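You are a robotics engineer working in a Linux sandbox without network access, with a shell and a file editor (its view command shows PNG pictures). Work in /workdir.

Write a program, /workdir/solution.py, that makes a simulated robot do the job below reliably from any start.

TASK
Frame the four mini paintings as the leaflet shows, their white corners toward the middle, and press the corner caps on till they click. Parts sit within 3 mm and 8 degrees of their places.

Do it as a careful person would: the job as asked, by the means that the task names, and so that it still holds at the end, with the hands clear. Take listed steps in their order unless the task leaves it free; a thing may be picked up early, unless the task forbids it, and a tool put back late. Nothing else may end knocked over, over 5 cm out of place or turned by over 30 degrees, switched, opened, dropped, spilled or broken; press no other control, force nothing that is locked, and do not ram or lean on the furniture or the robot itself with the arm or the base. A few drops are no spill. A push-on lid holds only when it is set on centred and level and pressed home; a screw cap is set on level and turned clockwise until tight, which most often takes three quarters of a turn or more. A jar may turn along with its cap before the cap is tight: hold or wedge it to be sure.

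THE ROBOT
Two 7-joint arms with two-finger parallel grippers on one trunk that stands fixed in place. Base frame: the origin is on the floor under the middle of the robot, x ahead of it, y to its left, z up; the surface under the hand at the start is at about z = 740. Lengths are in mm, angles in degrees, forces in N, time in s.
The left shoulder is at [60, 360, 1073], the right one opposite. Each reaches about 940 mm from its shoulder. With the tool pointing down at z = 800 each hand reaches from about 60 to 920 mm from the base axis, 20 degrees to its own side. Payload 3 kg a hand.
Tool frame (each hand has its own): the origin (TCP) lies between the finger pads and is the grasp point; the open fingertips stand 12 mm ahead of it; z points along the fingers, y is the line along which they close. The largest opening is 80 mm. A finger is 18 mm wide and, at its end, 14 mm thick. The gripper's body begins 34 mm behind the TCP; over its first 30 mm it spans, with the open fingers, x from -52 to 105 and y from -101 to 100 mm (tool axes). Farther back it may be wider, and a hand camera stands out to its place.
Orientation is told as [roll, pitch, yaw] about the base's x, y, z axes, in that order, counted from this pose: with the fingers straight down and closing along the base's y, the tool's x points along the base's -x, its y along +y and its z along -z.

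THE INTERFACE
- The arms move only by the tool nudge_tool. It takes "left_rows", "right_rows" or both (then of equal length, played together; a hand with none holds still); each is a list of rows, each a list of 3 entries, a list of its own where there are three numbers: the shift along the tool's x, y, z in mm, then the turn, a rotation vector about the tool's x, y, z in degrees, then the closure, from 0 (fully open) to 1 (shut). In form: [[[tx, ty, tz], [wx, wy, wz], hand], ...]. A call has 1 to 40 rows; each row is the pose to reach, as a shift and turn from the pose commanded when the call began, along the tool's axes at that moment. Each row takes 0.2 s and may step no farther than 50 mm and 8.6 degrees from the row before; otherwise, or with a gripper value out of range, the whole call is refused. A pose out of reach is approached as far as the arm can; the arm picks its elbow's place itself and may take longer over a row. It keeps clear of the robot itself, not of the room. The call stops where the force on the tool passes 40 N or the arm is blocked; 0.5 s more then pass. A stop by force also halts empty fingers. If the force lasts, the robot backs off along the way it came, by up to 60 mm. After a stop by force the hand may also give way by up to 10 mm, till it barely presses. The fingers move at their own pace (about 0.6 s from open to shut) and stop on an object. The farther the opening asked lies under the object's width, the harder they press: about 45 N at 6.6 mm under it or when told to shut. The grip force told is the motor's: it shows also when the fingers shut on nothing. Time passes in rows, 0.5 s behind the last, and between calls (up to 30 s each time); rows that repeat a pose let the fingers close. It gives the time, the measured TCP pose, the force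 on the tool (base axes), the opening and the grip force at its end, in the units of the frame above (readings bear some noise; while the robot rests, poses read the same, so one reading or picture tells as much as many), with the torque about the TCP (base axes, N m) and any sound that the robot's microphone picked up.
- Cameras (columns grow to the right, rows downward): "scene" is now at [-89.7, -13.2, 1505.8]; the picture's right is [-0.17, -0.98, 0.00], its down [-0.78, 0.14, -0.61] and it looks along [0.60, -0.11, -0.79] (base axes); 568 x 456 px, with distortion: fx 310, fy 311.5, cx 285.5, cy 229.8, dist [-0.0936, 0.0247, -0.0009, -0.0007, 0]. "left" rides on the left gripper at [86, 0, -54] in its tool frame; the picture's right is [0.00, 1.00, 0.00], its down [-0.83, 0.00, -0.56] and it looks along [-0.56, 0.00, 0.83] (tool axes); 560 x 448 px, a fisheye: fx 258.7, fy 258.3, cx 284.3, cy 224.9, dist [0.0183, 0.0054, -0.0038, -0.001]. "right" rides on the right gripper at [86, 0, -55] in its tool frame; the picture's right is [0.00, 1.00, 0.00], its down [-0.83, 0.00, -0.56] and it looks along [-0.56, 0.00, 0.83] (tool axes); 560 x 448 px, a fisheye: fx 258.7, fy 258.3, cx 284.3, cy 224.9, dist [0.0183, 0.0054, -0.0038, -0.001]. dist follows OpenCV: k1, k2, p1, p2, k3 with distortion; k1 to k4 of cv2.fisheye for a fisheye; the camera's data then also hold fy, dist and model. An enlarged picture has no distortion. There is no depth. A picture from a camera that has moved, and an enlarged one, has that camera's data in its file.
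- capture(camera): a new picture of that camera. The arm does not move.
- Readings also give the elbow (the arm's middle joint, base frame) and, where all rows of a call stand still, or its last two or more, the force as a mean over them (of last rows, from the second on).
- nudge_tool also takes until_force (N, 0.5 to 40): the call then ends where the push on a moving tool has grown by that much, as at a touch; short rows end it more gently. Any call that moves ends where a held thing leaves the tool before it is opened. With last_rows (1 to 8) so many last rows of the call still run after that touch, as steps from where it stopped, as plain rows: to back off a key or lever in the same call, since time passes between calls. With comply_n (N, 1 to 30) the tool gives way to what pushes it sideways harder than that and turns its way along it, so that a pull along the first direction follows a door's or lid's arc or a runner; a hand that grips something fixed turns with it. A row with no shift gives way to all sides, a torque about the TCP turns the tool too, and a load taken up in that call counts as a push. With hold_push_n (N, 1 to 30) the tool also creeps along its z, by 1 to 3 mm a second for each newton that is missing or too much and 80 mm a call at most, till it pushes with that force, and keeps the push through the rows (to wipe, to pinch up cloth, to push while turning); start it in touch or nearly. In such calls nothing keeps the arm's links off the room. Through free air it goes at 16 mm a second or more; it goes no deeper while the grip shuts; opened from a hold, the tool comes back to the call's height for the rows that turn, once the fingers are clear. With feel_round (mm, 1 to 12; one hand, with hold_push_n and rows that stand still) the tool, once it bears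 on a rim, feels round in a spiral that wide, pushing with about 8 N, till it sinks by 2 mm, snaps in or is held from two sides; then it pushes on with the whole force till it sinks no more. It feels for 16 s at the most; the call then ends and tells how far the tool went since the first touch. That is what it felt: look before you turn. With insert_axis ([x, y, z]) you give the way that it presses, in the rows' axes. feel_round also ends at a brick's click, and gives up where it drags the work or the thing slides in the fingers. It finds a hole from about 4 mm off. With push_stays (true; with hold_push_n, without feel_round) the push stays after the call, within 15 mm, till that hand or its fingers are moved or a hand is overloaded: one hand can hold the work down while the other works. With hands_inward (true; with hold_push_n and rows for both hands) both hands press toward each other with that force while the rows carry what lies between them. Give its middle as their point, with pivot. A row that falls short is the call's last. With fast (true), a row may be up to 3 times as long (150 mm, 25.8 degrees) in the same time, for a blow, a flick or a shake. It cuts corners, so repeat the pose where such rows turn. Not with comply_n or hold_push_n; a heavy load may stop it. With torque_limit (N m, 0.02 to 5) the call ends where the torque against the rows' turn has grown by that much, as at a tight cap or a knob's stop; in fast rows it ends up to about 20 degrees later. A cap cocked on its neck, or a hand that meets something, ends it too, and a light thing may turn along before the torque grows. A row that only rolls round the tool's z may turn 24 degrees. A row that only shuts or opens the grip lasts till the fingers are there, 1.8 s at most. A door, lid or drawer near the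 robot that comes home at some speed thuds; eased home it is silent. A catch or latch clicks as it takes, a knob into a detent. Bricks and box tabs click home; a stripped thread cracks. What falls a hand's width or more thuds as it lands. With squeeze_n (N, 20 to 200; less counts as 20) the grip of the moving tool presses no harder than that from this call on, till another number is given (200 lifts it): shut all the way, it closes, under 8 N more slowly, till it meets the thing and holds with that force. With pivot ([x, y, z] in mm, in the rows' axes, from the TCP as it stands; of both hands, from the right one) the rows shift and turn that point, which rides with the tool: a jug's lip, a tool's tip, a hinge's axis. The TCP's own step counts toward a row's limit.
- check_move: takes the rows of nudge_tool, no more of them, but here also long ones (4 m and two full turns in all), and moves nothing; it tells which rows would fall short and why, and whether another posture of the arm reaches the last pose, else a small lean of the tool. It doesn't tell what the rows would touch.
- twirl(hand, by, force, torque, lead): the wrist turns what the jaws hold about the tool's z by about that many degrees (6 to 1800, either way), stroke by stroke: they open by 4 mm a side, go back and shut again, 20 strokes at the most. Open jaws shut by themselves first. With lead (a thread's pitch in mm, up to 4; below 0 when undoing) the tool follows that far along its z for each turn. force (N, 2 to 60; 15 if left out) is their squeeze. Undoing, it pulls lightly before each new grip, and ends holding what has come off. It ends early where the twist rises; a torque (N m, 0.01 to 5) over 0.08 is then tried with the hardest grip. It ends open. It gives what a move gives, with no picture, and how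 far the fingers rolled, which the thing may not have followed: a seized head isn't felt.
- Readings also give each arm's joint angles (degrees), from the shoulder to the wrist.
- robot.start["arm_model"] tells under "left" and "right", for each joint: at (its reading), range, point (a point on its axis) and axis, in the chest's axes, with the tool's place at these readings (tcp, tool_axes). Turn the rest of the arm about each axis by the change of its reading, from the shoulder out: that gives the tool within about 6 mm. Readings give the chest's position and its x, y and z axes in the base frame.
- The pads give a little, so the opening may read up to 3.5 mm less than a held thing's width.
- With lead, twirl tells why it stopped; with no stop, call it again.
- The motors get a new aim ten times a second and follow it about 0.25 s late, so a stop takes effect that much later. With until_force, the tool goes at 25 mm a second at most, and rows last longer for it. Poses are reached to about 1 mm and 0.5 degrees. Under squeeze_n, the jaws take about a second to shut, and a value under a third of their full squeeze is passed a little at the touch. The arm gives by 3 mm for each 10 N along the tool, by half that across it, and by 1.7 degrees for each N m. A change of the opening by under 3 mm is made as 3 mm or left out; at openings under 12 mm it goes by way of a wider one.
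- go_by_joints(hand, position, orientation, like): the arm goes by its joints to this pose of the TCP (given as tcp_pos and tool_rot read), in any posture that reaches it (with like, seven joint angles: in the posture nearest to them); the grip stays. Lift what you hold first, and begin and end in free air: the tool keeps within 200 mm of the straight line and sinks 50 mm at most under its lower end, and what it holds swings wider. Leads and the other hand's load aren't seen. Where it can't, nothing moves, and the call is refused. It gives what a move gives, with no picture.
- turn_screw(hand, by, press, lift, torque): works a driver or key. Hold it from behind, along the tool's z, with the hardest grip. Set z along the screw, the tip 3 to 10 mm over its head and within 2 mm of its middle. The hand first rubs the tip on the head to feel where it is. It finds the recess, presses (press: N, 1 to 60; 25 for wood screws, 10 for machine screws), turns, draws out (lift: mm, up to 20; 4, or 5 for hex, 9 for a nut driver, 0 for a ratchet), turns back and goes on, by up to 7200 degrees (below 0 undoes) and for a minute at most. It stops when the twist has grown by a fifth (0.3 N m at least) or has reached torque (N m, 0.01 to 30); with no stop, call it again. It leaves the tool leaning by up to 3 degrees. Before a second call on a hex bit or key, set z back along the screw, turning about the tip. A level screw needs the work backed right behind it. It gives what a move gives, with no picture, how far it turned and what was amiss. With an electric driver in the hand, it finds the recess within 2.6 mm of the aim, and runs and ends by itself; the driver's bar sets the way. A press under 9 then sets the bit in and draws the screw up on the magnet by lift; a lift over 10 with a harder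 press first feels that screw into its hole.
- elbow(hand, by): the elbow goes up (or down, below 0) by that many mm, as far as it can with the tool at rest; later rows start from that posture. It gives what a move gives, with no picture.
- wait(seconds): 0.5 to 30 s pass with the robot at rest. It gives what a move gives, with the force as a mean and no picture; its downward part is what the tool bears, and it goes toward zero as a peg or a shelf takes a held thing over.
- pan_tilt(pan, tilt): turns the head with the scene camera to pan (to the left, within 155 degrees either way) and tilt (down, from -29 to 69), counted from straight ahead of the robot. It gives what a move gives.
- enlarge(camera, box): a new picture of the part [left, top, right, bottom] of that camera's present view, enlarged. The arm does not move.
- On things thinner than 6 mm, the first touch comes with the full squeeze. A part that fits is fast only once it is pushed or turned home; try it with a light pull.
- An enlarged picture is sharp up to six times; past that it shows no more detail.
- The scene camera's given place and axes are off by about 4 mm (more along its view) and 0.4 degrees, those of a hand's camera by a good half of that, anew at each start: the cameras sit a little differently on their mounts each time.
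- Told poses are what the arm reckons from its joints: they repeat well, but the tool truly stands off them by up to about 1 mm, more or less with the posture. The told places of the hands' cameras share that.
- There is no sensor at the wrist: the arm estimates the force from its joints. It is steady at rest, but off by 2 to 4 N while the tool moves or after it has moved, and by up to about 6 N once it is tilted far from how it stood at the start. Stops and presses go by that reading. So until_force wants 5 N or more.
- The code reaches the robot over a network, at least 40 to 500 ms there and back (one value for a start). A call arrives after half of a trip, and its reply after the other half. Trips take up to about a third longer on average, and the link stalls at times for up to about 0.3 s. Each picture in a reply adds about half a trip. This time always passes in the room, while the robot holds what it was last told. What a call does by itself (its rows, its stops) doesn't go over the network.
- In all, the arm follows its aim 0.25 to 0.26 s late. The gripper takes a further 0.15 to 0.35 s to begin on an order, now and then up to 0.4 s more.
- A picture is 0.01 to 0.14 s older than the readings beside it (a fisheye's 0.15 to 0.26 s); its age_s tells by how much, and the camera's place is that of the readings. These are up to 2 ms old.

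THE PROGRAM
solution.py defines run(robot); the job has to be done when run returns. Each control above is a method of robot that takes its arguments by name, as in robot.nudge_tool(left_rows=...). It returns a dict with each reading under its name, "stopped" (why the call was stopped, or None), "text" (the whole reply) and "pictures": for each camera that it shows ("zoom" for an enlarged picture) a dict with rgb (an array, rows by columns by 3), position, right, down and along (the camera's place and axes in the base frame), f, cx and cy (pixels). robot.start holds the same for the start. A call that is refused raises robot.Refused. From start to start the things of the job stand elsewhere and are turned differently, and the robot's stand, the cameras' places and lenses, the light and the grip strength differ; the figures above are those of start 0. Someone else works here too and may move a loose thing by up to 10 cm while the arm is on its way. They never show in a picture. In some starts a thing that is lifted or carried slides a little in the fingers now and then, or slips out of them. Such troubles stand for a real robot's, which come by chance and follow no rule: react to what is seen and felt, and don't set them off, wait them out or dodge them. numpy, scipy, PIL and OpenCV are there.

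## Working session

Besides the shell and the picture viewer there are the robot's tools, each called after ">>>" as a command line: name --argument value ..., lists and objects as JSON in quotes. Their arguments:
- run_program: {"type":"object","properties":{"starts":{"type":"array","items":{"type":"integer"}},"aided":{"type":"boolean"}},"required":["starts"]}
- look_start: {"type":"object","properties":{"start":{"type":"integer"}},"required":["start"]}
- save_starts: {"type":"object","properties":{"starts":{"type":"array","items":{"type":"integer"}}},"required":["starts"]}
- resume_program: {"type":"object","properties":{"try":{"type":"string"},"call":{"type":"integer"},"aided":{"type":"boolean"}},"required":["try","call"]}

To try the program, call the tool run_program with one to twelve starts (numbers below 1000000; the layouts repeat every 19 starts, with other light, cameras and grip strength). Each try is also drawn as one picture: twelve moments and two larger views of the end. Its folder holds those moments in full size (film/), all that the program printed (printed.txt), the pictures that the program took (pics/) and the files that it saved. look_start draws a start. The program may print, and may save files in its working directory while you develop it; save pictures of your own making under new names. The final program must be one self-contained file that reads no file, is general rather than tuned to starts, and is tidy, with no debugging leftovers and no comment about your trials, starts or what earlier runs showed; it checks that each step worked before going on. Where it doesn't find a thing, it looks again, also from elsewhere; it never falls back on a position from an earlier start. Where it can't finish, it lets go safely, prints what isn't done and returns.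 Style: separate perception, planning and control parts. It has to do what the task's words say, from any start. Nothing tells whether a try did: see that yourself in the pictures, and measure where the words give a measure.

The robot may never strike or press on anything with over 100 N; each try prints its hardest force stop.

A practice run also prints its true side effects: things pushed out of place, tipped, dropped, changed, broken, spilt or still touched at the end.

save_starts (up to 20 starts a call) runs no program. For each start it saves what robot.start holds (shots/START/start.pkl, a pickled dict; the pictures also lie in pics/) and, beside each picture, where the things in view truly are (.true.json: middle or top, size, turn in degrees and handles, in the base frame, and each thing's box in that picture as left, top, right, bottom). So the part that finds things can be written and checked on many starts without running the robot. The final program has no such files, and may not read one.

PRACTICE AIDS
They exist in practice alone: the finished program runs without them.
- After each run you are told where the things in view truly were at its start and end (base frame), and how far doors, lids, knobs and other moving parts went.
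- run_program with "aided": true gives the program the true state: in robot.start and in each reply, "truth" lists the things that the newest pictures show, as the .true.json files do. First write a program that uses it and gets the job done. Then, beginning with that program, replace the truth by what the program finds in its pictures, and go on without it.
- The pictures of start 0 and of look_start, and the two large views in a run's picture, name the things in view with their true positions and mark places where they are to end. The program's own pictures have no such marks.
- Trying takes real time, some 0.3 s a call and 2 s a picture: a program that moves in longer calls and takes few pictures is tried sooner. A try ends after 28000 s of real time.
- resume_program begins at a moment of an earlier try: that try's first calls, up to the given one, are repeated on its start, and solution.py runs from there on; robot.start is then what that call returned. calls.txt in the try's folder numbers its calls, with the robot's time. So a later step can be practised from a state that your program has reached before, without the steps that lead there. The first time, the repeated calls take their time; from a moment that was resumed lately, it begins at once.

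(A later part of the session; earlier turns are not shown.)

```bash
cd /workdir; cat src/f_find.py src/h_control.py
```

```text
# ======================================================================================
# Perception: finding the board, the leaflet and the parts
# ======================================================================================

TABLE_HEIGHT = 740.0
SEARCH_STEP = 4.0
# The ranges of log(red / green) and log(green / blue), measured against the bare work board.
TINTS = {'teal': ((-9, -0.18), (-0.12, 0.25)), 'pink': ((0.33, 9), (-9, -0.2)), 'blue': ((-0.8, 0.02), (-9, -0.2)),
         'gold': ((0.08, 0.5), (0.62, 9)), 'dark wood': ((0.24, 0.46), (0.2, 0.7)),
         'pale wood': ((0.12, 0.32), (0.18, 0.6)), 'neutral': ((-0.1, 0.11), (-0.12, 0.16))}


def chroma(colours):
    logs = np.log(colours + 0.03)
    return logs[..., :2] - logs[..., 1:]


def likeness(colours, tint):
    """From 0 to 1, how much balanced colours look like the tint."""
    low, high = np.transpose(TINTS[tint])
    ratios = chroma(colours)
    return np.clip(0.5 + np.minimum(ratios - low, high - ratios).min(-1) / 0.05, 0, 1)


def board_grey(picture, board):
    """The colour of the bare work board in a picture."""
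    points = apply(board, grid(np.arange(-165, 140, 8), [*range(-350, -130, 8), *range(134, 351, 8)], [0]))
    colours = picture.sample(picture.project(points[picture.shows(points)])[0])
    middle = np.zeros(2)
    for radius in (0.3, 0.15, 0.08, 0.08):
        plain = np.linalg.norm(chroma(colours) - middle, axis=1) < radius
        middle = np.median(chroma(colours[plain]), axis=0)
    return np.median(colours[plain], axis=0)


def find_board_roughly(picture):
    """The likeliest pose of the board in an overview, as a cool slab with a dark panel, and its score."""
    step = 5.0
    xs, ys = np.arange(150, 1000, step), np.arange(-750, 750, step)
    logs = np.log(picture.colours(grid(xs, ys, [TABLE_HEIGHT + 20])) + 0.04).reshape(len(xs), len(ys), 3)
    warmth, light = logs[..., 0] - logs[..., 2], logs.mean(2)
    offsets = np.arange(-430, 431, step)

    def mean(image, mask):
        return cv2.filter2D(image.astype(np.float32), -1, (mask / mask.sum()).astype(np.float32))

    found = []
    for yaw in range(-60, 61, 4):
        x, y, _ = np.moveaxis((grid(offsets, offsets, [0]) @ rot(EZ * yaw)).reshape(len(offsets), -1, 3), -1, 0)
        off_panel = np.maximum(np.abs(x) - 94, np.abs(y) - 114)
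        off_board = np.maximum(np.abs(x - BOARD_SPAN[0].mean()) - 160, np.abs(y) - 360)
        dark = mean(light, (off_panel > 11) & (off_panel < 41)) - mean(light, off_panel < -4)
        cool = mean(warmth, (off_board > 5) & (off_board < 30)) - mean(warmth, (off_board < 0) & (off_panel > 11))
        score = np.maximum(dark, 0) * np.maximum(cool, 0)
        i, j = np.unravel_index(np.argmax(score), score.shape)
        found.append((pose(rot(EZ * yaw), (xs[i], ys[j], TABLE_HEIGHT + BOARD_THICKNESS)), score[i, j]))
    return max(found, key=lambda entry: entry[1])


def register(pictures, board):
    """The board's level pose near board. Each picture's camera is corrected so that it sees the board just there."""
    board = fit(BOARD, board, pictures, (15, 15, 1.5, 0.01, 0.01, 3), (25, 15, 8, 4, 2))
    for picture in pictures:
        picture.correct(board @ inverse(fit(BOARD, board, [picture], (2, 2, 2, 0.25, 0.25, 0.25), (4, 2.5, 1.5, 1))))
    return board


def over_views(pictures, points, rate, occluders=Boxes(), floor=0.3):
    """For each row of points, the mean of rate(picture, rows) over those that the pictures show, near ones counting most."""
    total, amount = np.zeros((2, len(points)))
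    for picture in pictures:
        middles = points.mean(1)
        distance = np.linalg.norm(middles - picture.eye, axis=1)
        rows = np.nonzero((distance < 520) & picture.shows(middles, occluders))[0]
        for chunk in np.array_split(rows, len(rows) // 8000 + 1) if len(rows) else ():
            values, weights = rate(picture, chunk)
            weights = weights * picture.project(points[chunk])[1] * (350 / distance[chunk, None]) ** 3
            total[chunk] += (values * weights).mean(1)
            amount[chunk] += weights.mean(1)
    return total / np.maximum(amount, floor)


def tint_score(pictures, points, tint, occluders=Boxes()):
    """For each row of points, how much of it the pictures show in the tint."""
    return over_views(pictures, points, lambda picture, rows: (likeness(picture.colours(points[rows]), tint), 1.0),
                      occluders)


def edge_score(pictures, shape, frames, occluders):
    """For each pose of the shape, roughly how much of its outline the pictures show."""
    pick = np.linspace(0, len(shape.points) - 1, 64).astype(int)
    points = apply_each(frames, shape.points[pick])

    def rate(picture, rows):
        rotations = frames[rows, :3, :3]
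        way = unit(np.einsum('ni,nij->nj', picture.eye - frames[rows, :3, 3], rotations))
        facing = np.einsum('pkj,nj->npk', shape.normals[pick], way).max(2) > 0.1
        return picture.edges(points[rows], shape.tangents[pick] @ rotations.transpose(0, 2, 1)), facing

    return over_views(pictures, points, rate, occluders, floor=0.2)


def hole_score(pictures, shape, frames, occluders):
    """For each pose of the shape, how dark the pictures are where its holes should show."""
    points = apply_each(frames, shape.holes[:, :3])

    def rate(picture, rows):
        upward = np.sum(unit(picture.eye - frames[rows, :3, 3]) * frames[rows, :3, 2], axis=1)
        return picture.dark_spots(points[rows]), upward[:, None] * shape.holes[:, 3] > 0.25

    return over_views(pictures, points, rate, occluders, floor=0.1)


def find_leaflet(pictures, board):
    """The pose of the middle of the leaflet's lower edge, where its paper meets the table, or None."""
    xs, ys = np.arange(150, 380, 4), np.arange(-600, 601, 4)
    points = apply(board, grid(xs, ys, [-BOARD_THICKNESS]))[:, None]
    paper = (tint_score(pictures, points, 'neutral') - tint_score(pictures, points, 'pale wood')).reshape(len(xs), -1)
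    along = np.linspace(-200, 200, 30)
    inside = np.vstack([grid([7], along, [0]), grid([12, 18, 24], [-202, -196, 196, 202], [0])])
    outside = np.vstack([grid([-7], along, [0]), grid([-2, 4, 10], [-232, -224, 224, 232], [0])])
    frames = poses(rot(np.arange(-24, 25, 2)[:, None] * EZ)[:, None],
                   grid(np.arange(156, 320, 4), np.arange(-320, 321, 8), [-BOARD_THICKNESS]))

    def mean(marks):
        cells = np.rint((apply_each(frames, marks)[..., :2] - (xs[0], ys[0])) / 4).astype(int)
        return paper[tuple(np.moveaxis(np.clip(cells, 0, np.array(paper.shape) - 1), -1, 0))].mean(1)

    scores = mean(inside) - mean(outside)
    find_leaflet.score = scores.max()
    return board @ frames[np.argmax(scores)] if scores.max() > 0.6 else None


def off_board(spots):
    """How far spots in the board's frame lie outside each of its four edges."""
    return np.stack([BOARD_SPAN[0, 0] - spots[..., 0], spots[..., 0] - BOARD_SPAN[0, 1],
                     BOARD_SPAN[1, 0] - spots[..., 1], spots[..., 1] - BOARD_SPAN[1, 1]], axis=-1)


def resting_poses(kind, spots, step):
    """The poses, in the board's frame, in which a part can rest over the spots: flat, or leaning on the board's edge."""
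    yaws = rot(np.arange(0, 180, 3 if kind.slender else 7.5)[:, None] * EZ)
    sides = [np.eye(3), rot(90 * EX), rot(-90 * EX), rot(180 * EX)][:4 if kind.slender else 2]
    outside = off_board(spots)
    floor = np.where(outside.max(1) > 0, -BOARD_THICKNESS, 0.0)
    found = [poses((yaws @ side)[:, None], np.column_stack([spots[:, :2], floor + np.abs(side[2]) @ kind.half]))
             for side in sides]
    for edge, outward in enumerate((-EX, EX, -EY, EY)):
        near = spots[(outside.argmax(1) == edge) & (outside[:, edge] > -step)]
        overhang = off_board(near)[:, edge]
        reach = np.abs(outward @ yaws)[:, :2] @ kind.half[:2]
        slope = np.arange(BOARD_THICKNESS + 3, 2 * kind.half[0], 4.0)
        lean = np.arcsin(BOARD_THICKNESS / slope)
        needed = (slope - reach[:, None]) * np.cos(lean) + kind.half[2] * np.sin(lean)
        i, j, k = np.nonzero((np.abs(overhang[:, None, None] - needed) < step / 2) & (slope < 2 * reach[:, None] + 4))
        if len(i):
            middles = near[i] + (needed[j, k] - overhang[i])[:, None] * outward
            middles[:, 2] = reach[j] * np.sin(lean[k]) + kind.half[2] * np.cos(lean[k]) - BOARD_THICKNESS
            found.append(poses(rot(np.degrees(lean[k])[:, None] * np.cross(EZ, outward)) @ yaws[j], middles))
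    return np.concatenate(found)


def lies_flat(frame):
    return np.abs(frame[2, :3]).max() > np.cos(np.radians(2.5))


def nearest_views(pictures, point):
    shown = [picture for picture in pictures if picture.shows(point[None])[0]]
    return sorted(shown, key=lambda picture: np.linalg.norm(picture.eye - point))[:3]


def inner_points(kind):
    """Points well inside a part."""
    if kind.slender:
        return grid(np.linspace(-0.78, 0.78, 9), [0], [0]) * kind.half
    return grid([-0.7, 0, 0.7], [-0.55, 0.55], [0]) * kind.half


def judge(kind, frame, pictures, occluders):
    """A part at frame, scored by how well its edges, colour, holes and ends show in the pictures."""
    def tinted(points, *others):
        return tint_score(pictures, apply(frame, points)[:, None], kind.tint, sum(others, occluders))

    score = support(kind.shape, frame, pictures, occluders)[0] * tinted(inner_points(kind)).mean() ** 0.5
    if len(kind.shape.holes):
        score *= 0.6 + 0.4 * hole_score(pictures, kind.shape, frame[None], occluders)[0]
    if kind.slender:
        ends = grid([-1, 1], [0], [0]) * kind.half + kind.solids.frames[0, :3, 3]
        score *= (0.6 + 0.4 * tinted(ends * (0.95, 1, 1)).min()) * (1.0 if tilt(frame) < 120 else 0.75)
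        score *= 1.0 - 0.4 * tinted(ends * (1.1, 1, 1), kind.solids.moved(frame).grown(2)).max()
    return Part(kind, frame, score)


def refine(kind, frame, pictures, occluders, reaches=(4, 2.5, 1.5, 1)):
    """The part near frame that fits the pictures best."""
    spread = (4, 4, 0.7, 0.3, 0.3, 6) if lies_flat(frame) else (4, 4, 3, 5, 5, 6)
    return judge(kind, fit(kind.shape, frame, pictures, spread, reaches, occluders), pictures, occluders)


def search(kind, pictures, board, spots, occluders, tries):
    """Likely parts of a kind over the spots (in the board's frame)."""
    spots = spots + EZ * np.where(off_board(spots).max(1) > 0, -3.0, 9.0)[:, None]
    spots = spots[tint_score(pictures, apply(board, spots)[:, None], kind.tint, occluders) > 0.45]
    frames = board @ resting_poses(kind, spots, SEARCH_STEP)
    if kind is SPACER:
        frames = frames[hole_score(pictures, kind.shape, frames, occluders) > 0.25]
    points = inner_points(kind)
    frames = frames[tint_score(pictures, apply_each(frames, points[[0, -1]]), kind.tint) > 0.35]
    colour = tint_score(pictures, apply_each(frames, points), kind.tint, occluders)
    best = np.argsort(-colour)[:min(40000, np.sum(colour > 0.5))]
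    frames = frames[best]
    scores = colour[best] * edge_score(pictures, kind.shape, frames, occluders) * (1 - tilt(frames) / 900)
    ends = apply_each(frames, grid([-1, 1], [0], [0]) * kind.half)
    found = []
    while len(found) < tries and scores.max(initial=0) > 0.15:
        best = np.argmax(scores)
        found.append(refine(kind, frames[best], nearest_views(pictures, frames[best, :3, 3]), occluders))
        moved = np.minimum(*[np.linalg.norm(ends - pair, axis=2).max(1) for pair in (ends[best], ends[best, ::-1])])
        alike = frames[:, :3, 2] @ frames[best, :3, 2] > 0.95
        scores = scores * np.where(moved < 0.7 * kind.half[0], np.where(alike & (moved < 9), 0.0, 0.85), 1.0)
    return found


def search_caps(pictures, board, spots, occluders):
    """Small golden blobs over the spots, as upright caps."""
    spots = spots + EZ * (CAP.half[2] - BOARD_THICKNESS * (off_board(spots).max(1) > 0))[:, None]
    ring = rot(np.arange(0, 360, 45)[:, None] * EZ) @ EX
    frames = board @ poses(np.eye(3), spots)
    inside = tint_score(pictures, apply_each(frames, 4.5 * ring), 'gold', occluders)
    frames, inside = frames[inside > 0.25], inside[inside > 0.25]
    scores = inside - 1.5 * tint_score(pictures, apply_each(frames, 17 * ring), 'gold', occluders)
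    found = []
    while scores.max(initial=0) > 0.15:
        best = np.argmax(scores)
        distance = np.linalg.norm(frames[:, :2, 3] - frames[best, :2, 3], axis=1)
        weights = np.maximum(scores - 0.6 * scores[best], 0) * (distance < 9)
        frame = frames[best].copy()
        frame[:2, 3] = weights @ frames[:, :2, 3] / weights.sum()
        found.append(Part(CAP, frame, 0.5 * scores[best]))
        scores[distance < 14] = 0
    return found


def whiteness(kind, frame, pictures, occluders):
    """How white a painting's white corner shows if it is at frame; a third where no picture shows that face."""
    points = apply(frame, kind.white_corner * np.array([[1, 1, 1], [0.88, 1, 1], [1, 0.82, 1], [1.08, 1.1, 1]]))
    facing = [picture for picture in pictures if unit(picture.eye - points[0]) @ frame[:3, 2] > 0.2]

    def rate(picture, rows):
        colours = picture.colours(points[rows, None])
        return likeness(colours, 'neutral') * np.clip((colours.mean(-1) - 0.8) / 0.5, 0, 1), 1.0

    shown = any(picture.shows(points, occluders).any() for picture in facing)
    return over_views(facing, points[:, None], rate, occluders).mean() if shown else 0.3


def oriented(part, pictures, board, occluders, before=None):
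    """The part with its top side settled, which its outline leaves open.

    A painting tells it by its white corner. A spacer is taken to have kept its top side if it was seen before,
    and else to have it up or, having tipped off the board, away from the board.
    """
    frames = [part.frame @ turn(axis, 180) for axis in (np.zeros(3), EX, EY, EZ)]
    if part.kind.white_corner:
        part.frame = max(frames, key=lambda frame: whiteness(part.kind, frame, pictures, occluders))
    elif part.kind is SPACER:
        outward = board[:3, :3] @ (-EX, EX, -EY, EY)[np.argmax(off_board(apply(inverse(board), part.frame[:3, 3])))]
        top = EZ + 0.3 * outward + (0 if before is None else 0.8 * before[:3, 2])
        part.frame = max(frames[:2], key=lambda frame: frame[:3, 2] @ top)
    return part


def find_parts(pictures, board, spots, wanted, known, screens):
    """The best parts over the spots that the pictures show of the wanted kinds (a list with one entry a part)."""
    found = []
    for group in (PAINTINGS, [LONG_RAIL, SHORT_RAIL], [SPACER], [CAP]):
        occluders, candidates = screens + solids_of(known + found), []
        for kind in group:
            if kind in wanted:
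                candidates += (search_caps(pictures, board, spots, occluders) if kind is CAP else
                               search(kind, pictures, board, spots, occluders, 5 + 5 * wanted.count(kind)))
        find_parts.all += candidates
        for part in sorted(candidates, key=lambda part: -part.score):
            needed = sum(other.kind is part.kind for other in found) < wanted.count(part.kind)
            if needed and part.score > 0.15 and part.solids.clearance(solids_of(known + found)) > -4:
                found.append(oriented(part, pictures, board, occluders))
    return found
find_parts.all=[]


# ======================================================================================
# Control: the hands
# ======================================================================================

def tool_pose(reply, side):
    angles = Rotation.from_euler('xyz', reply[f'{side}_tool_rot'], degrees=True)
    return pose(angles.as_matrix() @ TOOL_DOWN, reply[f'{side}_tcp_pos'])


def between(start, end, pace):
    """Poses from start to end, no farther apart than pace and than a row may turn."""
    distance, angle = apart(start, end)
    count = int(np.ceil(max(distance / pace, angle / 8.2, 1e-6)))
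    way = rotvec(start[:3, :3].T @ end[:3, :3])
    return [pose(start[:3, :3] @ rot(way * share), start[:3, 3] + share * (end - start)[:3, 3])
            for share in np.arange(1, count + 1) / count]


class Hand:
    """One arm with its gripper and its camera."""

    def __init__(self, robot, side):
        self.robot, self.side = robot, side
        self.outward = 1 if side == 'left' else -1
        self.kinematics = Kinematics(robot.start, side)
        self.read(robot.start)
        self.opening = 80.0
        self.lens = robot.start['pictures'][side]
        self.mount = inverse(self.pose) @ told_frame(self.lens)

    def read(self, reply):
        self.pose = tool_pose(reply, self.side)
        self.gap = reply[f'{self.side}_finger_gap']
        self.force = np.array(reply[f'{self.side}_contact_force'])
        self.joints = np.array(reply[f'{self.side}_joint angles'])

    def rows(self, poses):
        steps = inverse(self.pose) @ np.array(poses)
        return [[step[:3, 3].tolist(), rotvec(step).tolist(), 1 - self.opening / 80] for step in steps]

    def play(self, poses, **options):
        reply = self.robot.nudge_tool(**{f'{self.side}_rows': self.rows(poses)}, **options)
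        self.read(reply)
        return reply

    def move(self, *path, pace=45.0, **options):
        """Go through the poses of the path. Returns the last reply, which tells if the move was stopped."""
        poses = [step for start, end in zip([self.pose, *path], path) for step in between(start, end, pace)]
        poses.append(poses[-1])
        while True:
            turned = np.cumsum([apart(a, b)[1] for a, b in zip([self.pose, *poses], poses)])
            count = min(36, np.searchsorted(turned, 165.0))
            reply = self.play(poses[:count], **options)
            poses = poses[count:]
            if reply['stopped'] or not poses:
                return reply
            poses = between(self.pose, poses[0], 45.0) + poses[1:]

    def settle(self, goal, within=0.25):
        for _ in range(4):
            distance, angle = apart(self.pose, goal)
            if distance < within and angle < within:
                break
            self.move(goal)

    def set_opening(self, opening, **options):
        self.opening = float(np.clip(opening, 0, 80))
        return self.play([self.pose] * 2, **options)

    def picture(self, shot):
        return Picture(shot, self.pose @ self.mount, (finger_boxes(self.gap).grown(0.5) + PALM).moved(self.pose))

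    def look(self, points=None):
        """A picture from the hand's camera, enlarged to the given points if there are any."""
        if points is None:
            return self.picture(self.robot.capture(camera=self.side)['pictures'][self.side])
        whole = self.picture(self.lens)
        pixels = whole.project(points)[0]
        middle, half = (pixels.min(0) + pixels.max(0)) / 2, max(40.0, np.ptp(pixels, axis=0).max() / 2)
        low = np.clip(middle - half, 0, whole.size - 60)
        high = np.clip(middle + half, low + 60, whole.size)
        return self.picture(self.robot.enlarge(camera=self.side, box=[int(v) for v in (*low, *high)])['pictures']['zoom'])

    def calibrate(self):
        """Find where the camera truly sits, from how it sees the open fingers."""
        pads = [Boxes.spanning((-12, 12, *sorted((s * 34, s * 56)), -9, 15)).moved(self.pose) for s in (-1, 1)]
        pictures = [self.look(pad.corners()) for pad in pads]
        for picture in pictures:
            picture.blinds = Boxes()
        shape = pads_shape()
        seen = fit(shape, self.pose, pictures, (3, 3, 3, 0.02, 0.02, 0.02), (6, 4, 2, 1, 0.5))
        self.mount = inverse(seen) @ self.pose @ self.mount
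        return support(shape, seen, pictures)[0]
```

```bash
cd /workdir; cat dev/dbg.py dev/e4.py; echo ------; cat dev/e5.py; echo -----; cat dev/lib.py dev/lib2.py dev/t_det.py
```

```text
import pickle,time,os
np.set_printoptions(suppress=True,linewidth=200,precision=2)
LOG=open('log.txt','w')
def log(*a):
    print(*a,file=LOG); LOG.flush()
_play=Hand.play
def play(self,poses,**kw):
    o=_play(self,poses,**kw); k=self.side
    extra=[l for l in o['text'].split('\n') if not l.startswith(('left','right','chest','head','clock'))]
    log('  ',k[0],o['clock'],'n',len(poses),'aim',poses[-1][:3,3].round(1),'err',(self.pose-poses[-1])[:3,3].round(1),round(apart(self.pose,poses[-1])[1],1),'F',o[k+'_contact_force'],'gap',self.gap,o[k+'_finger_force'],kw or '',o['stopped'] or '',extra or '')
    return o
Hand.play=play
def draw(pic,items,scale=1,gamma=0.7):
    im=(255*(pic.rgb[...,::-1]/255.)**gamma).astype(np.uint8).copy()
    for it in items:
        m=Match(it[0],it[1],pic,it[2] if len(it)>2 else Boxes(),1.0)
        for uv,a in zip(m.pixels,m.agreement(it[1])):
            cv2.circle(im,tuple((uv*16).astype(int)),16,(0,255,0) if a>0.4 else (0,0,255),-1,cv2.LINE_AA,4)
    return im
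def keep(name,pic,items=()):
    cv2.imwrite('d_'+name+'.jpg',draw(pic,items))
def down(x,y,z,yaw=0,pitch=0): return pose(rot(EZ*yaw)@TOOL_DOWN@rot(EY*pitch),(x,y,z))
def run(robot):
    start=int(os.getcwd().split('start')[-1]); OFF={17:0,4:0.7,36:1.3,23:2.0}.get(start,0)
    H={k:Hand(robot,k) for k in ('left','right')}
    B=find_board_roughly(Picture(robot.start['pictures']['scene']))[1]@shift(15)
    truth={}
    for k,h in H.items():
        h.move(B@down(-59,190*h.outward,246)); log('cal',h.calibrate(),h.mount[:3,3])
    pics=[h.look() for h in H.values()]
    B=fit(BOARD,B,pics,(15,15,5,1,1,3),(25,15,8,4,2,1.5)); log('board',B[:3,3],rotvec(B),support(BOARD,B,pics))
    T=[t for k in ('left','right','scene') for t in robot.capture(camera=k)['truth']]
    parts=[]
    for t in T:
        kind={'spacer block':SPACER,'long rail':LONG_RAIL,'short rail':SHORT_RAIL,'corner cap':CAP,**{p.name.replace(' ',' mini '):p for p in PAINTINGS}}.get(t['name'])
        if kind and not any(np.linalg.norm(p[1][:3,3]-t['centre'])<3 for p in parts): parts.append([kind,pose(rot(EZ*t['yaw']),t['centre']),False])
    log(len(parts))
    park=lambda h: h.move(raised(h.pose,max(0,B[2,3]+200-h.pose[2,3])),B@down(-60,330*h.outward,230))
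    for h in H.values(): park(h)
    def occl(skip=None):
        b=Boxes()
        for p in parts:
            if p is not skip: b=b+p[0].solids.moved(p[1]).grown(1)
        return b
    h=H['left']
    if start in (17,4):
        h.opening=0; h.move(B@down(100,400,60)); pic=h.look(); Bl=fit(BOARD,B,[pic],(2,2,2,.2,.2,.2),(4,2,1.5),occl()); log('Bl',Bl[:3,3])
        if start==17: y0,x0=360,-120
        else: y0,x0=360,-60
        h.move(B@down(x0,353,60)); h.move(B@down(x0,353,16)); h.move(B@down(x0,353,6),pace=2,until_force=6); log('TOUCH mat',apply(inverse(B),h.pose[:3,3]))
        for depth in (4,10,16):
            h.move(B@down(x0,h.pose[1,3]-B[1,3],30),B@down(x0,385,30),B@down(x0,385,12-depth)); h.settle(B@down(x0,385,12-depth))
            h.move(B@down(x0,365,12-depth),pace=2,until_force=6); log('TOUCH wall',depth,apply(inverse(B),h.pose[:3,3])); h.move(B@down(x0,385,12-depth))
        h.opening=80; park(h)
    last=None; n=0
    for step in STEPS:
        for kind in step:
            for place in kind.places:
                n+=1
                free=[p for p in parts if p[0] is kind and not p[2] and p[1][2,3]>760]
                if not free: continue
                part=min(free,key=lambda p:np.linalg.norm((p[1]-B@place)[:3,3])); part[2]=True
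                h=H['left' if part[1][1,3]>B[1,3] else 'right']
                if last not in (None,h): park(last)
                last=h
                depth={'spacer':14,'cap':9}.get(kind.name,12); top=kind.half[2]
                best=None
                for a in (range(0,360,15) if kind is CAP else (0,90,180,270)):
                    G=down(0,0,top+12-depth,a); w=15 if kind is CAP else 2*kind.half[1 if a%180==0 else 0]
                    if w>75: continue
                    for S in kind.symmetries[:2]:
                        q,ok=h.kinematics.solve([part[1]@G,B@place@S@G,raised(part[1]@G,80)])
                        c=(finger_boxes(w,min(80,w+12))+HAND).moved(part[1]@G).clearance(occl(part))
                        wall=Boxes.spanning((290,300,-500,500,-20,300),(175,290,-500,500,-20,300)).moved(B)
                        if ok.all() and c>0 and HAND.moved(B@place@S@G).clearance(wall)>0 and HAND.moved(part[1]@G).clearance(wall)>0:
                            cost=np.abs(q[:,6]-(h.kinematics.low[6]+h.kinematics.high[6])/2).max()+0.5*abs(q[0,6]-q[1,6])-3*min(c,10)
                            if best is None or cost<best[0]: best=(cost,G,S,w,q)
                if best is None: log('no grasp',kind.name); continue
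                _,G,S,w,q=best; log('PART',n,kind.name,h.side,part[1][:3,3],'w',w,q[:2].round(0).tolist())
                def travel(goal,qg):
                    ys=np.unwrap([heading(t@pose(TOOL_DOWN)) for t in h.kinematics.forward(np.linspace(h.joints,qg,12))[0]],period=360)
                    z=max(h.pose[2,3],goal[2,3],B[2,3]+85); y1=ys[-1]+(heading(goal@pose(TOOL_DOWN))-ys[-1]+180)%360-180
                    path=[raised(h.pose,z-h.pose[2,3])]+[down(*(h.pose[:2,3]+(goal-h.pose)[:2,3]*f),z,ys[0]+(y1-ys[0])*f) for f in (1/3,2/3,1)]+[goal]
                    if n in (1,5): t=time.time(); log('CHECK',robot.check_move(**{h.side+'_rows':h.rows(path)}),time.time()-t)
                    h.move(*path)
                h.opening=80; travel(raised(part[1]@G,70),q[2])
                pic=h.look(kind.box.grown(15).moved(part[1]).corners()); old=part[1]
                part[1]=fit(kind.shape,old,[pic],(3,3,1,.3,.3,3),(4,2,1,.7),occl(part)); log('seen',(part[1]-old)[:3,3],support(kind.shape,part[1],[pic],occl(part))); keep(f'{n}a',pic,[(kind.shape,part[1],occl(part))])
                h.opening=min(80,w+12); h.move(raised(part[1]@G,15)); h.move(part[1]@G,pace=8); h.settle(part[1]@G,.5)
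                h.set_opening(0,squeeze_n=30); held=inverse(h.pose)@part[1]; held[1,3]=0
                goal=B@place@S
                travel(raised(goal,kind.lead+14)@inverse(held),q[1])
                view=np.vstack([kind.box.grown(6).moved(h.pose@held).corners(),kind.box.grown(10).moved(goal).corners()])
                pics=[h.look(),h.look(view if 'rail' not in kind.name else apply(h.pose,[[0,-25,0],[0,25,0],[90,-25,50],[90,25,50]]))]
                now=fit(kind.shape,h.pose@held,pics,(2,.3,1,1,2,1),(3,2,1,.7),basis=h.pose[:3,:3]); h2=inverse(h.pose)@now
                part[1]=now; Bl=fit(BOARD,B,pics,(2,2,2,.3,.3,.3),(3,2,1,1),occl())
                log('held',(h2-held)[:3,3],rotvec(h2@inverse(held)),support(kind.shape,now,pics),'board',(Bl-B)[:3,3],rotvec(Bl@inverse(B)),support(BOARD,Bl,pics,occl()))
                for i,p in enumerate(pics): keep(f'{n}b{i}',p,[(kind.shape,now),(BOARD,Bl,occl())])
                pickle.dump(dict(pics=pics,pose=h.pose,held=held,h2=h2,B=B,Bl=Bl,kind=kind.name,occl=occl(part)),open(f'fit{n}.pkl','wb')) if False else None
                ang=np.radians(n*67); goal=shift(OFF*np.cos(ang),OFF*np.sin(ang))@Bl@place@S; tool=goal@inverse(h2)
                h.move(raised(tool,kind.lead+3)); h.settle(raised(tool,kind.lead+3))
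                o=h.move(raised(tool,-4),pace=3,until_force=7); log('SEAT',kind.name,'off',OFF,apply(inverse(Bl@place),(h.pose@h2)[:3,3]))
                if (h.pose-tool)[2,3]>(2 if kind is not CAP else 6.5) + 3*('paint' in kind.name):
                    o=h.play([h.pose]*3,hold_push_n=10,feel_round=3); log('SEAT2',kind.name,apply(inverse(Bl@place),(h.pose@h2)[:3,3]))
                    if (h.pose-tool)[2,3]>2: h.move(raised(h.pose,-4-(h.pose-tool)[2,3]),pace=3,until_force=7); log('SEAT3',kind.name,apply(inverse(Bl@place),(h.pose@h2)[:3,3]))
                if kind is CAP:
                    for f in (12,20,30):
                        o=h.move(raised(h.pose,-12),pace=2,until_force=f); log('PRESS',f,apply(inverse(Bl@place),(h.pose@h2)[:3,3]))
                        if 'click' in o['text']: break
                part[1]=h.pose@h2
                h.set_opening(w+3.5); h.move(raised(h.pose,25),pace=10); h.opening=80; h.move(raised(h.pose,45))
                pic=h.look(kind.box.grown(15).moved(part[1]).corners())
                part[1]=fit(kind.shape,part[1],[pic],(2,2,2,1,1,2),(3,2,1,.7),occl(part)); log('AFTER',apply(inverse(Bl@place),part[1][:3,3]),support(kind.shape,part[1],[pic],occl(part))); keep(f'{n}c',pic,[(kind.shape,part[1],occl(part))])
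    park(last)
------
def play2(self,poses,**kw):
    if not hasattr(self,'aim'): self.aim=self.pose
    steps=inverse(self.aim)@np.array(poses)
    rows=[[s[:3,3].tolist(),rotvec(s).tolist(),1-self.opening/80] for s in steps]
    o=self.robot.nudge_tool(**{self.side+'_rows':rows},**kw); self.read(o); self.aim=poses[-1]
    extra=[l for l in o['text'].split('\n') if not l.startswith(('left_','right_','chest','head','clock'))]
    log('  ',self.side[0],o['clock'],'n',len(poses),'aim',poses[-1][:3,3].round(0),'err',(self.pose-poses[-1])[:3,3].round(2),rotvec(self.pose@inverse(poses[-1])).round(1),'q',self.joints.round(0),'el',np.round(o[self.side+'_elbow']),o['stopped'] or '',extra or '')
    if o['stopped'] or apart(self.pose,self.aim)[0]>3: self.aim=self.pose; log('RESET')
    return o
Hand.play=play2
def mv(h,*path,pace=45,**kw):
    a=getattr(h,'aim',h.pose)
    poses=[s for p,q in zip([a,*path],path) for s in between(p,q,pace)]
    while poses:
        o=h.play(poses[:20],**kw); poses=poses[20:]
    return o
def elb(h,by):
    try:
        o=h.robot.elbow(hand=h.side,by=by); h.read(o)
        log('ELBOW',by,o['clock'],'err',(h.pose-h.aim)[:3,3].round(2),'q',h.joints.round(0),np.round(o[h.side+'_elbow']),o['stopped'],[l for l in o['text'].split('\n') if not l.startswith(('left_','right_','chest','head','clock'))])
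    except h.robot.Refused as e: log('ELBOW refused',e)
def run(robot):
    start=int(os.getcwd().split('start')[-1])
    L,R=[Hand(robot,k) for k in ('left','right')]
    B=find_board_roughly(Picture(robot.start['pictures']['scene']))[1]@shift(15)
    log(B[:3,3])
    D=lambda *a: B@down(*a)
    if start in (14,6):
        mv(L,D(-60,330,260)); mv(R,D(-60,-330,260))
        for h in (R,L):
            s=h.outward
            elb(h,200)
            for a in ((0,200*s,120,0),(0,200*s,120,90),(0,0,120,170),(0,0,120,60),(-120,100*s,120,-60),(-120,100*s,120,-170),(-100,0,120,-60),(-130,220*s,120,0,20),(50,400*s,120,0,0),(50,400*s,120,80,0),(0,0,120,0,-25),(0,0,120,90,45),(0,0,120,0,0),(-60,330*s,260)):
                q,ok=h.kinematics.solve(D(*a)); log('GO',a,q[0].round(0),ok)
                mv(h,D(*a))
                if abs(h.joints[2])>20: elb(h,200)
            elb(h,200)
    else:
        mv(L,D(-60,330,260)); mv(R,D(-60,-330,260))
        mv(L,D(0,50,120))
        rng=np.random.default_rng(0)
        for i in range(8): mv(L,D(0,50,90+(i%2)*14),pace=5)
        for i in range(6): mv(L,D(*(rng.normal(size=2)*0.7+(0,50)),90),pace=5)
        for i in range(3): L.play([L.aim]*2)
        C=B@shift(-60,0,170)
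        def hp(h,x,pitch,flip):
            z=np.array([0,-h.outward*.7071,-.7071]); xx=np.array([np.sign(x),0,0])*flip
            return C@pose(np.column_stack([xx,np.cross(z,xx),z])@rot(EY*pitch*flip*-1),(x,0,0))
        for xs in (-1,1):
            for pl in (0,20):
                g=hp(L,xs*35,pl,1); log('L',xs,pl,g[:3,2],L.kinematics.solve(g)); mv(L,D(0,150,200,0 if xs<0 else -170),g)
                for pr in (0,20):
                    for x in (10,25,40,55,70):
                        g=hp(R,-xs*x,pr,1); R.pose=R.aim
                        q,ok=R.kinematics.solve(g)
                        res=[]
                        for yaw in ((0,) if xs>0 else (150,-150)):
                            o=robot.check_move(right_rows=R.rows([D(-60,-200,230,yaw/2),D(-60,-200,230,yaw),g@shift(z=-50),g])); res.append(o['text'][:150])
                        log('  CHECK sep',35+x,'pr',pr,ok,res)
            mv(L,D(0,150,200,0 if xs<0 else -170),D(0,150,200,-80))
-----
import pickle,time,json,sys,glob
for f in ['src/a_geometry.py','src/c_robot.py','src/d_picture.py']: exec(open('/workdir/'+f).read())
np.set_printoptions(suppress=True,linewidth=180,precision=2)
MAT={0:(485,-80),1:(485,70),2:(435,20),3:(485,-80),4:(435,-30),5:(585,70),6:(685,-30),7:(485,20),8:(435,70),9:(435,70),10:(485,-30),11:(485,70),12:(435,-30),13:(535,120),14:(435,120),15:(485,120),16:(535,20),17:(435,70),18:(685,-30)}
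def tcp(read,k): return pose(Rotation.from_euler('xyz',read[k+'_tool_rot'],degrees=True).as_matrix()@TOOL_DOWN,read[k+'_tcp_pos'])
def draw(pic,items,scale=1,gamma=0.7):
    im=(255*(pic.rgb[...,::-1]/255.)**gamma).astype(np.uint8).copy()
    if scale!=1: im=cv2.resize(im,None,fx=scale,fy=scale,interpolation=cv2.INTER_CUBIC)
    for it in items:
        m=Match(it[0],it[1],pic,it[2] if len(it)>2 else Boxes(),1.0)
        for uv,a in zip(m.pixels,m.agreement(it[1])):
            cv2.circle(im,tuple((((uv+0.5)*scale-0.5)*16).astype(int)),16,(0,255,0) if a>0.4 else (0,0,255),-1,cv2.LINE_AA,4)
    return im
def tile(ims,cols,path,size=None):
    if size: ims=[cv2.resize(i,None,fx=size/max(i.shape[:2]),fy=size/max(i.shape[:2]),interpolation=cv2.INTER_AREA) for i in ims]
    h=max(i.shape[0] for i in ims); w=max(i.shape[1] for i in ims)
    ims=[np.pad(i,((0,h-i.shape[0]),(0,w-i.shape[1]),(0,0))) for i in ims]
    while len(ims)%cols: ims.append(np.zeros_like(ims[0]))
    cv2.imwrite(path,np.vstack([np.hstack(ims[i:i+cols]) for i in range(0,len(ims),cols)]))
def fit_shape(make,P,free,views,reaches,prior=1.0,spread=(5,5,5,2,2,2),blind=None):
    """views: list of [pic, frame]; fits shape params and each frame"""
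    P=dict(P)
    for reach in reaches:
        sh=make(P); n=len(free); H=np.eye(n)/prior**2*0.01; g=np.zeros(n)
        pert=[make({**P,k:P[k]+1e-3}) for k in free]
        for v in views:
            v[1]=fit(sh,v[1],[v[0]],spread,[reach])
            pic,T=v; m=Match(sh,T,pic,Boxes(),reach); eye=apply(inverse(T),pic.eye)
            loc=sh.outline(eye)[0]; seen=pic.shows(apply(T,loc),Boxes()); r=m.misses(T); cols=[]; base=m.local
            for s2 in pert:
                l2=s2.outline(eye)[0]
                if l2.shape!=loc.shape: cols.append(np.zeros(len(r))); continue
                m.local=l2[seen]; cols.append((m.misses(T)-r)/1e-3)
            m.local=base
            A=np.column_stack(cols); B=np.column_stack([(m.misses(nudged(T,p))-r)/0.01 for p in np.eye(6)*0.01])
            noise=0.1+0.5/m.scale; w=m.strength/noise**2/(1+(r/np.maximum(0.3*reach,noise))**2)**2
            BB=B.T@(B*w[:,None])+np.diag(1/np.array(spread,float)**2); K=np.linalg.solve(BB,B.T@(A*w[:,None]))
            H+=A.T@(A*w[:,None])-(A*w[:,None]).T@B@K; g+=(A-B@K).T@(w*r)
        d=-np.linalg.solve(H,g)
        for k,x in zip(free,d): P[k]+=x
    print({k:(round(float(P[k]),2),round(float(s),2)) for k,s in zip(free,np.sqrt(np.diag(np.linalg.inv(H))))})
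    return P
MOUNT=pose(axes([-0.562,0,0.827],[-0.827,0,-0.562]),(85.5,0,-55))
def handpic(shot):
    p=Picture(shot); p.tool=p.frame@inverse(MOUNT)
    p.blinds=Boxes.spanning((-10,10,38,70,-34,13),(-10,10,-70,-38,-34,13),(-22,22,-102,102,-100,-33)).moved(p.tool); return p
exec(open('/workdir/dev/lib.py').read())
for f in ['src/e_kit.py','src/f_find.py']: exec(open('/workdir/'+f).read())
NAMES={'spacer block':SPACER,'long rail':LONG_RAIL,'short rail':SHORT_RAIL,'corner cap':CAP,**{p.name.replace(' ',' mini '):p for p in PAINTINGS}}
def survey(s,keys=('v1','v2')):
    d=pickle.load(open(f'/workdir/data/survey{s}.pkl','rb')); pics=[]; truth={}
    for side in ('left','right'):
        f=[Picture(d[f'f{i}_{side}']) for i in (0,1)]; tool=told_frame(d['v1_'+side])@inverse(MOUNT)
        seen=fit(pads_shape(),tool,f,(3,3,3,.02,.02,.02),(6,4,2,1,.5)); mount=inverse(seen)@tool@MOUNT
        for k in keys:
            tool=told_frame(d[f'{k}_{side}'])@inverse(MOUNT)
            pics.append(Picture(d[f'{k}_{side}'],tool@mount,(finger_boxes(80).grown(.5)+PALM).moved(tool)))
    for k in d:
        for t in d[k]['read'].get('truth',[]):
            if t['name'] in NAMES: truth[(t['name'],*t['centre'])]=t
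    B=register(pics,find_board_roughly(Picture(pickle.load(open(f'/workdir/shots/{s}/start.pkl','rb'))['pictures']['scene']))[0])
    for p in pics: p.grey=board_grey(p,B)
    return pics,B,list(truth.values())
exec(open('/workdir/dev/lib2.py').read())
for s in map(int,sys.argv[1:]):
    pics,B,truth=pickle.load(open(f'/tmp/s{s}.pkl','rb')); t0=time.time()
    L=find_leaflet(pics,B)
    spots=grid(np.arange(-215,260,4.),np.arange(-520,521,4.),[0]); spots=spots[np.maximum(np.abs(spots[:,0]-4)-112,np.abs(spots[:,1])-126)>0]
    find_parts.all=[]
    f=find_parts(pics,B,spots,[k for k in KINDS for _ in k.places],[],leaflet_boxes().moved(find_leaflet(pics,B))); out=[]
    for p in f:
        T=[t for t in truth if NAMES[t['name']] is p.kind]
        t=min(T,key=lambda t:np.linalg.norm(p.frame[:3,3]-t['centre'])); e=np.linalg.norm(p.frame[:3,3]-t['centre'])
        dy=(heading(p.frame)-t['yaw']+180)%360-180
        if not p.kind.white_corner: dy=(dy+90)%180-90
        dt=tilt(p.frame)-t['tilt']
        if p.kind is CAP: dy=dt=0
        if e>5 or abs(dy)>4 or abs(dt)>5 or p.score<0.3: out.append(f"{p.kind.name} {p.score:.2f} e{e:.0f} y{dy:.0f} t{tilt(p.frame):.0f}/{t['tilt']}")
    false={}
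    for p in find_parts.all:
        if min(np.linalg.norm(p.frame[:3,3]-t['centre']) for t in truth if NAMES[t['name']] is p.kind)>30: false[p.kind.name[:6]]=max(false.get(p.kind.name[:6],0),round(float(p.score),2))
    print(s,(B[:3,3]-(MAT[int(s)][0]+15,MAT[int(s)][1],758)).round(0),len(f),f'{time.time()-t0:.0f}s',out,'FALSE',{k:v for k,v in false.items() if v>0.15},flush=True)
```

```bash
cd /workdir; head -c 3200 all_truth.txt; echo; ls runs; cat dev/e3.py dev/drv.py; ls start0/pics
```

```text
START 0 [537.6, 196.9, 1096.4] [0.0, 0.0, 0.0] [475.2, -240.6, 1074.7] [0.0, 0.0, 0.1] [-10.0, 52.5] [-0.0, -0.0, 1072.9]
    blue mini painting [496.0, -461.0, 757.0] [70.0, 50.0, 16.0] 179.0 24 [740.0, 775.0] {}
    corner cap [329.0, -193.0, 765.0] [15.0, 15.0, 14.0] 81.0 0 [758.0, 771.0] {}
    corner cap [330.0, -61.0, 765.0] [15.0, 15.0, 14.0] -80.0 0 [758.0, 771.0] {}
    corner cap [457.0, 287.0, 747.0] [15.0, 15.0, 14.0] -4.0 88 [737.0, 758.0] {}
    corner cap [653.0, -149.0, 747.0] [15.0, 15.0, 14.0] -91.0 88 [738.0, 757.0] {}
    gold mini painting [515.0, 110.0, 766.0] [70.0, 50.0, 16.0] -90.0 0 [758.0, 774.0] {}
    long rail [485.0, 190.0, 770.0] [226.0, 18.0, 24.0] 0.0 0 [758.0, 782.0] {}
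    long rail [485.0, 245.0, 770.0] [226.0, 18.0, 24.0] 0.0 0 [758.0, 782.0] {}
    pink mini painting [600.0, 110.0, 766.0] [70.0, 50.0, 16.0] 90.0 0 [758.0, 774.0] {}
    short rail [485.0, -405.0, 770.0] [186.0, 18.0, 24.0] 0.0 0 [758.0, 782.0] {}
    short rail [485.0, -350.0, 770.0] [186.0, 18.0, 24.0] 0.0 0 [758.0, 782.0] {}
    spacer block [342.0, -362.0, 768.0] [52.0, 32.0, 20.0] -161.0 0 [758.0, 778.0] {}
    spacer block [356.0, -295.0, 768.0] [52.0, 32.0, 20.0] -42.0 0 [758.0, 778.0] {}
    spacer block [375.0, 83.0, 768.0] [52.0, 32.0, 20.0] 149.0 0 [758.0, 778.0] {}
    spacer block [438.0, 110.0, 768.0] [52.0, 32.0, 20.0] -87.0 0 [758.0, 778.0] {}
    teal mini painting [607.0, -267.0, 766.0] [70.0, 50.0, 16.0] -24.0 0 [758.0, 774.0] {}
START 1 [422.7, 369.0, 1004.4] [0.0, 0.0, 0.0] [480.1, -69.5, 996.9] [0.0, 0.0, 0.0] [12.6, 54.8] [-0.1, -0.1, 1073.0]
    blue mini painting [600.0, -120.0, 766.0] [70.0, 50.0, 16.0] -90.0 0 [758.0, 774.0] {}
    corner cap [326.0, -33.0, 765.0] [15.0, 15.0, 14.0] -64.0 0 [758.0, 771.0] {}
    corner cap [327.0, -220.0, 765.0] [15.0, 15.0, 14.0] -108.0 0 [758.0, 771.0] {}
    corner cap [335.0, 335.0, 765.0] [15.0, 15.0, 14.0] 90.0 0 [758.0, 771.0] {}
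    corner cap [374.0, -59.0, 765.0] [15.0, 15.0, 14.0] -125.0 0 [758.0, 771.0] {}
    gold mini painting [515.0, 260.0, 766.0] [70.0, 50.0, 16.0] -90.0 0 [758.0, 774.0] {}
    long rail [393.0, 440.0, 768.0] [226.0, 18.0, 24.0] -33.0 14 [740.0, 796.0] {}
    long rail [485.0, 340.0, 770.0] [226.0, 18.0, 24.0] 0.0 0 [758.0, 782.0] {}
    pink mini painting [600.0, 260.0, 766.0] [70.0, 50.0, 16.0] 90.0 0 [758.0, 774.0] {}
    short rail [485.0, -200.0, 770.0] [186.0, 18.0, 24.0] 0.0 0 [758.0, 782.0] {}
    short rail [509.0, -321.0, 749.0] [186.0, 18.0, 24.0] -11.0 90 [740.0, 758.0] {}
    spacer block [333.0, 269.0, 768.0] [52.0, 32.0, 20.0] -92.0 0 [758.0, 778.0] {}
    spacer block [370.0, -120.0, 768.0] [52.0, 32.0, 20.0] -85.0 0 [758.0, 778.0] {}
    spacer block [438.0, -120.0, 768.0] [52.0, 32.0, 20.0] -94.0 0 [758.0, 778.0] {}
    spacer block [562.0, 420.0, 768.0] [52.0, 32.0, 20.0] 76.0 0 [758.0, 778.0] {}
    teal mini painting [515.0, -120.0, 766.0] [70.0, 50.0, 16.0] 90.0 0 [758.0, 774.0] {}
START 2 [520.0, 155.5, 1096.6] [0.0, 0.0, 0.1] [547.3, -319.7, 1057.2] [0.0, 0.0, 0.1] [-5.7, 61.6] [-0.0, 0.0, 1073.1]
    blue mini painting [550.0, -170.0, 766.0] [70.0, 50.0, 16.0] -90.0 0 [758.0, 774.0] {}
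    corner cap [254.0, -28.0, 747.0] 
002_start0
003_start0
004_start0
004_start1
004_start2
004_start3
004_start4
004_start5
004_start6
004_start7
004_start8
004_start9
005_start10
005_start11
005_start12
005_start13
005_start14
005_start15
005_start16
005_start17
005_start18
006_start17
006_start23
006_start36
006_start4
007_start1
007_start14
007_start6
def run(robot):
    d=Drv(robot); log(time.time())
    M=find_board_roughly(Picture(robot.start['pictures']['scene']))[1]
    d.go({'left':M@down(-44,190,246),'right':M@down(-44,-190,246)},hold=2)
    for k in ('left','right'):
        d.snap('v1_'+k,k)
        d.snap('f0_'+k,k,[125,280,215,370]); d.snap('f1_'+k,k,[360,280,450,370])
        d.zoom('p1_'+k,k,apply(M,[15,0,6]),150)
    d.go({'left':M@down(110,240,246,-90),'right':M@down(110,-240,246,90)},hold=2)
    for k in ('left','right'):
        d.snap('v2_'+k,k)
        d.zoom('p2_'+k,k,apply(M,[15,0,6]),150)
    d.snap('scene','scene')
    d.zoom('leaf','scene',apply(M,[325,0,110]),270)
    d.save(); log(time.time())
import pickle,time
LOG=open('log.txt','w')
def log(*a):
    print(*a,file=LOG); LOG.flush()
class Drv:
    def __init__(s,robot):
        s.r=robot; s.o=robot.start; s.g={'left':0,'right':0}; s.shots={}
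    def T(s,k): return pose(Rotation.from_euler('xyz',s.o[k+'_tool_rot'],degrees=True).as_matrix()@TOOL_DOWN,s.o[k+'_tcp_pos'])
    def brief(s,k,tag=''):
        o=s.o
        log(tag,k,o['clock'],o[k+'_tcp_pos'],o[k+'_tool_rot'],'F',o[k+'_contact_force'],'gap',o[k+'_finger_gap'],o[k+'_finger_force'],'q',o[k+'_joint angles'],o['stopped'],[l for l in o['text'].split('\n') if not l.startswith(('left','right','chest','head','clock'))])
    def rows(s,goals,step=45,hold=1):
        rel={k:inverse(s.T(k))@G for k,G in goals.items()}
        n=int(max(max(1,np.ceil(np.linalg.norm(D[:3,3])/step),np.ceil(np.linalg.norm(rotvec(D))/8.3)) for D in rel.values()))
        return {k+'_rows':[[list(D[:3,3]*min(1,(i+1)/n)),list(rotvec(D)*min(1,(i+1)/n)),s.g[k]] for i in range(n+hold)] for k,D in rel.items()}
    def go(s,goals,step=45,hold=1,**kw):
        t=time.time(); s.o=s.r.nudge_tool(**s.rows(goals,step,hold),**kw)
        for k in goals: s.brief(k,'go %s %.1fs'%(goals[k][:3,3].round(1),time.time()-t))
        return s.o
    def grip(s,k,gap,n=2,**kw):
        s.g[k]=1-gap/80; s.o=s.r.nudge_tool(**{k+'_rows':[[[0,0,0],[0,0,0],s.g[k]]]*n},**kw); s.brief(k,'grip')
    def snap(s,name,cam,box=None):
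        o=s.r.capture(camera=cam) if box is None else s.r.enlarge(camera=cam,box=[int(b) for b in box])
        p=dict(o['pictures'][cam if box is None else 'zoom']); p['read']={k:v for k,v in o.items() if k not in ('pictures','text')}; p['cam']=cam
        s.shots[name]=p; return p
    def zoom(s,name,cam,P,rad):
        raw=dict(s.r.start['pictures'][cam]); pic=Picture(raw)
        if cam!='scene':
            T0=pose(Rotation.from_euler('xyz',s.r.start[cam+'_tool_rot'],degrees=True).as_matrix()@TOOL_DOWN,s.r.start[cam+'_tcp_pos'])
            P=apply(T0@inverse(s.T(cam)),P)
        uv=pic.project(np.array(P,float))[0]; h=max(25,pic.focal[0]*rad/np.linalg.norm(P-pic.eye))
        return s.snap(name,cam,[max(0,uv[0]-h),max(0,uv[1]-h),min(pic.size[0],uv[0]+h),min(pic.size[1],uv[1]+h)])
    def save(s): pickle.dump(s.shots,open('shots.pkl','wb'))
def down(x,y,z,yaw=0,pitch=0): return pose(rot(EZ*yaw)@TOOL_DOWN@rot(EY*pitch),(x,y,z))
000_left.json
000_left.png
000_right.json
000_right.png
000_scene.json
000_scene.png
```

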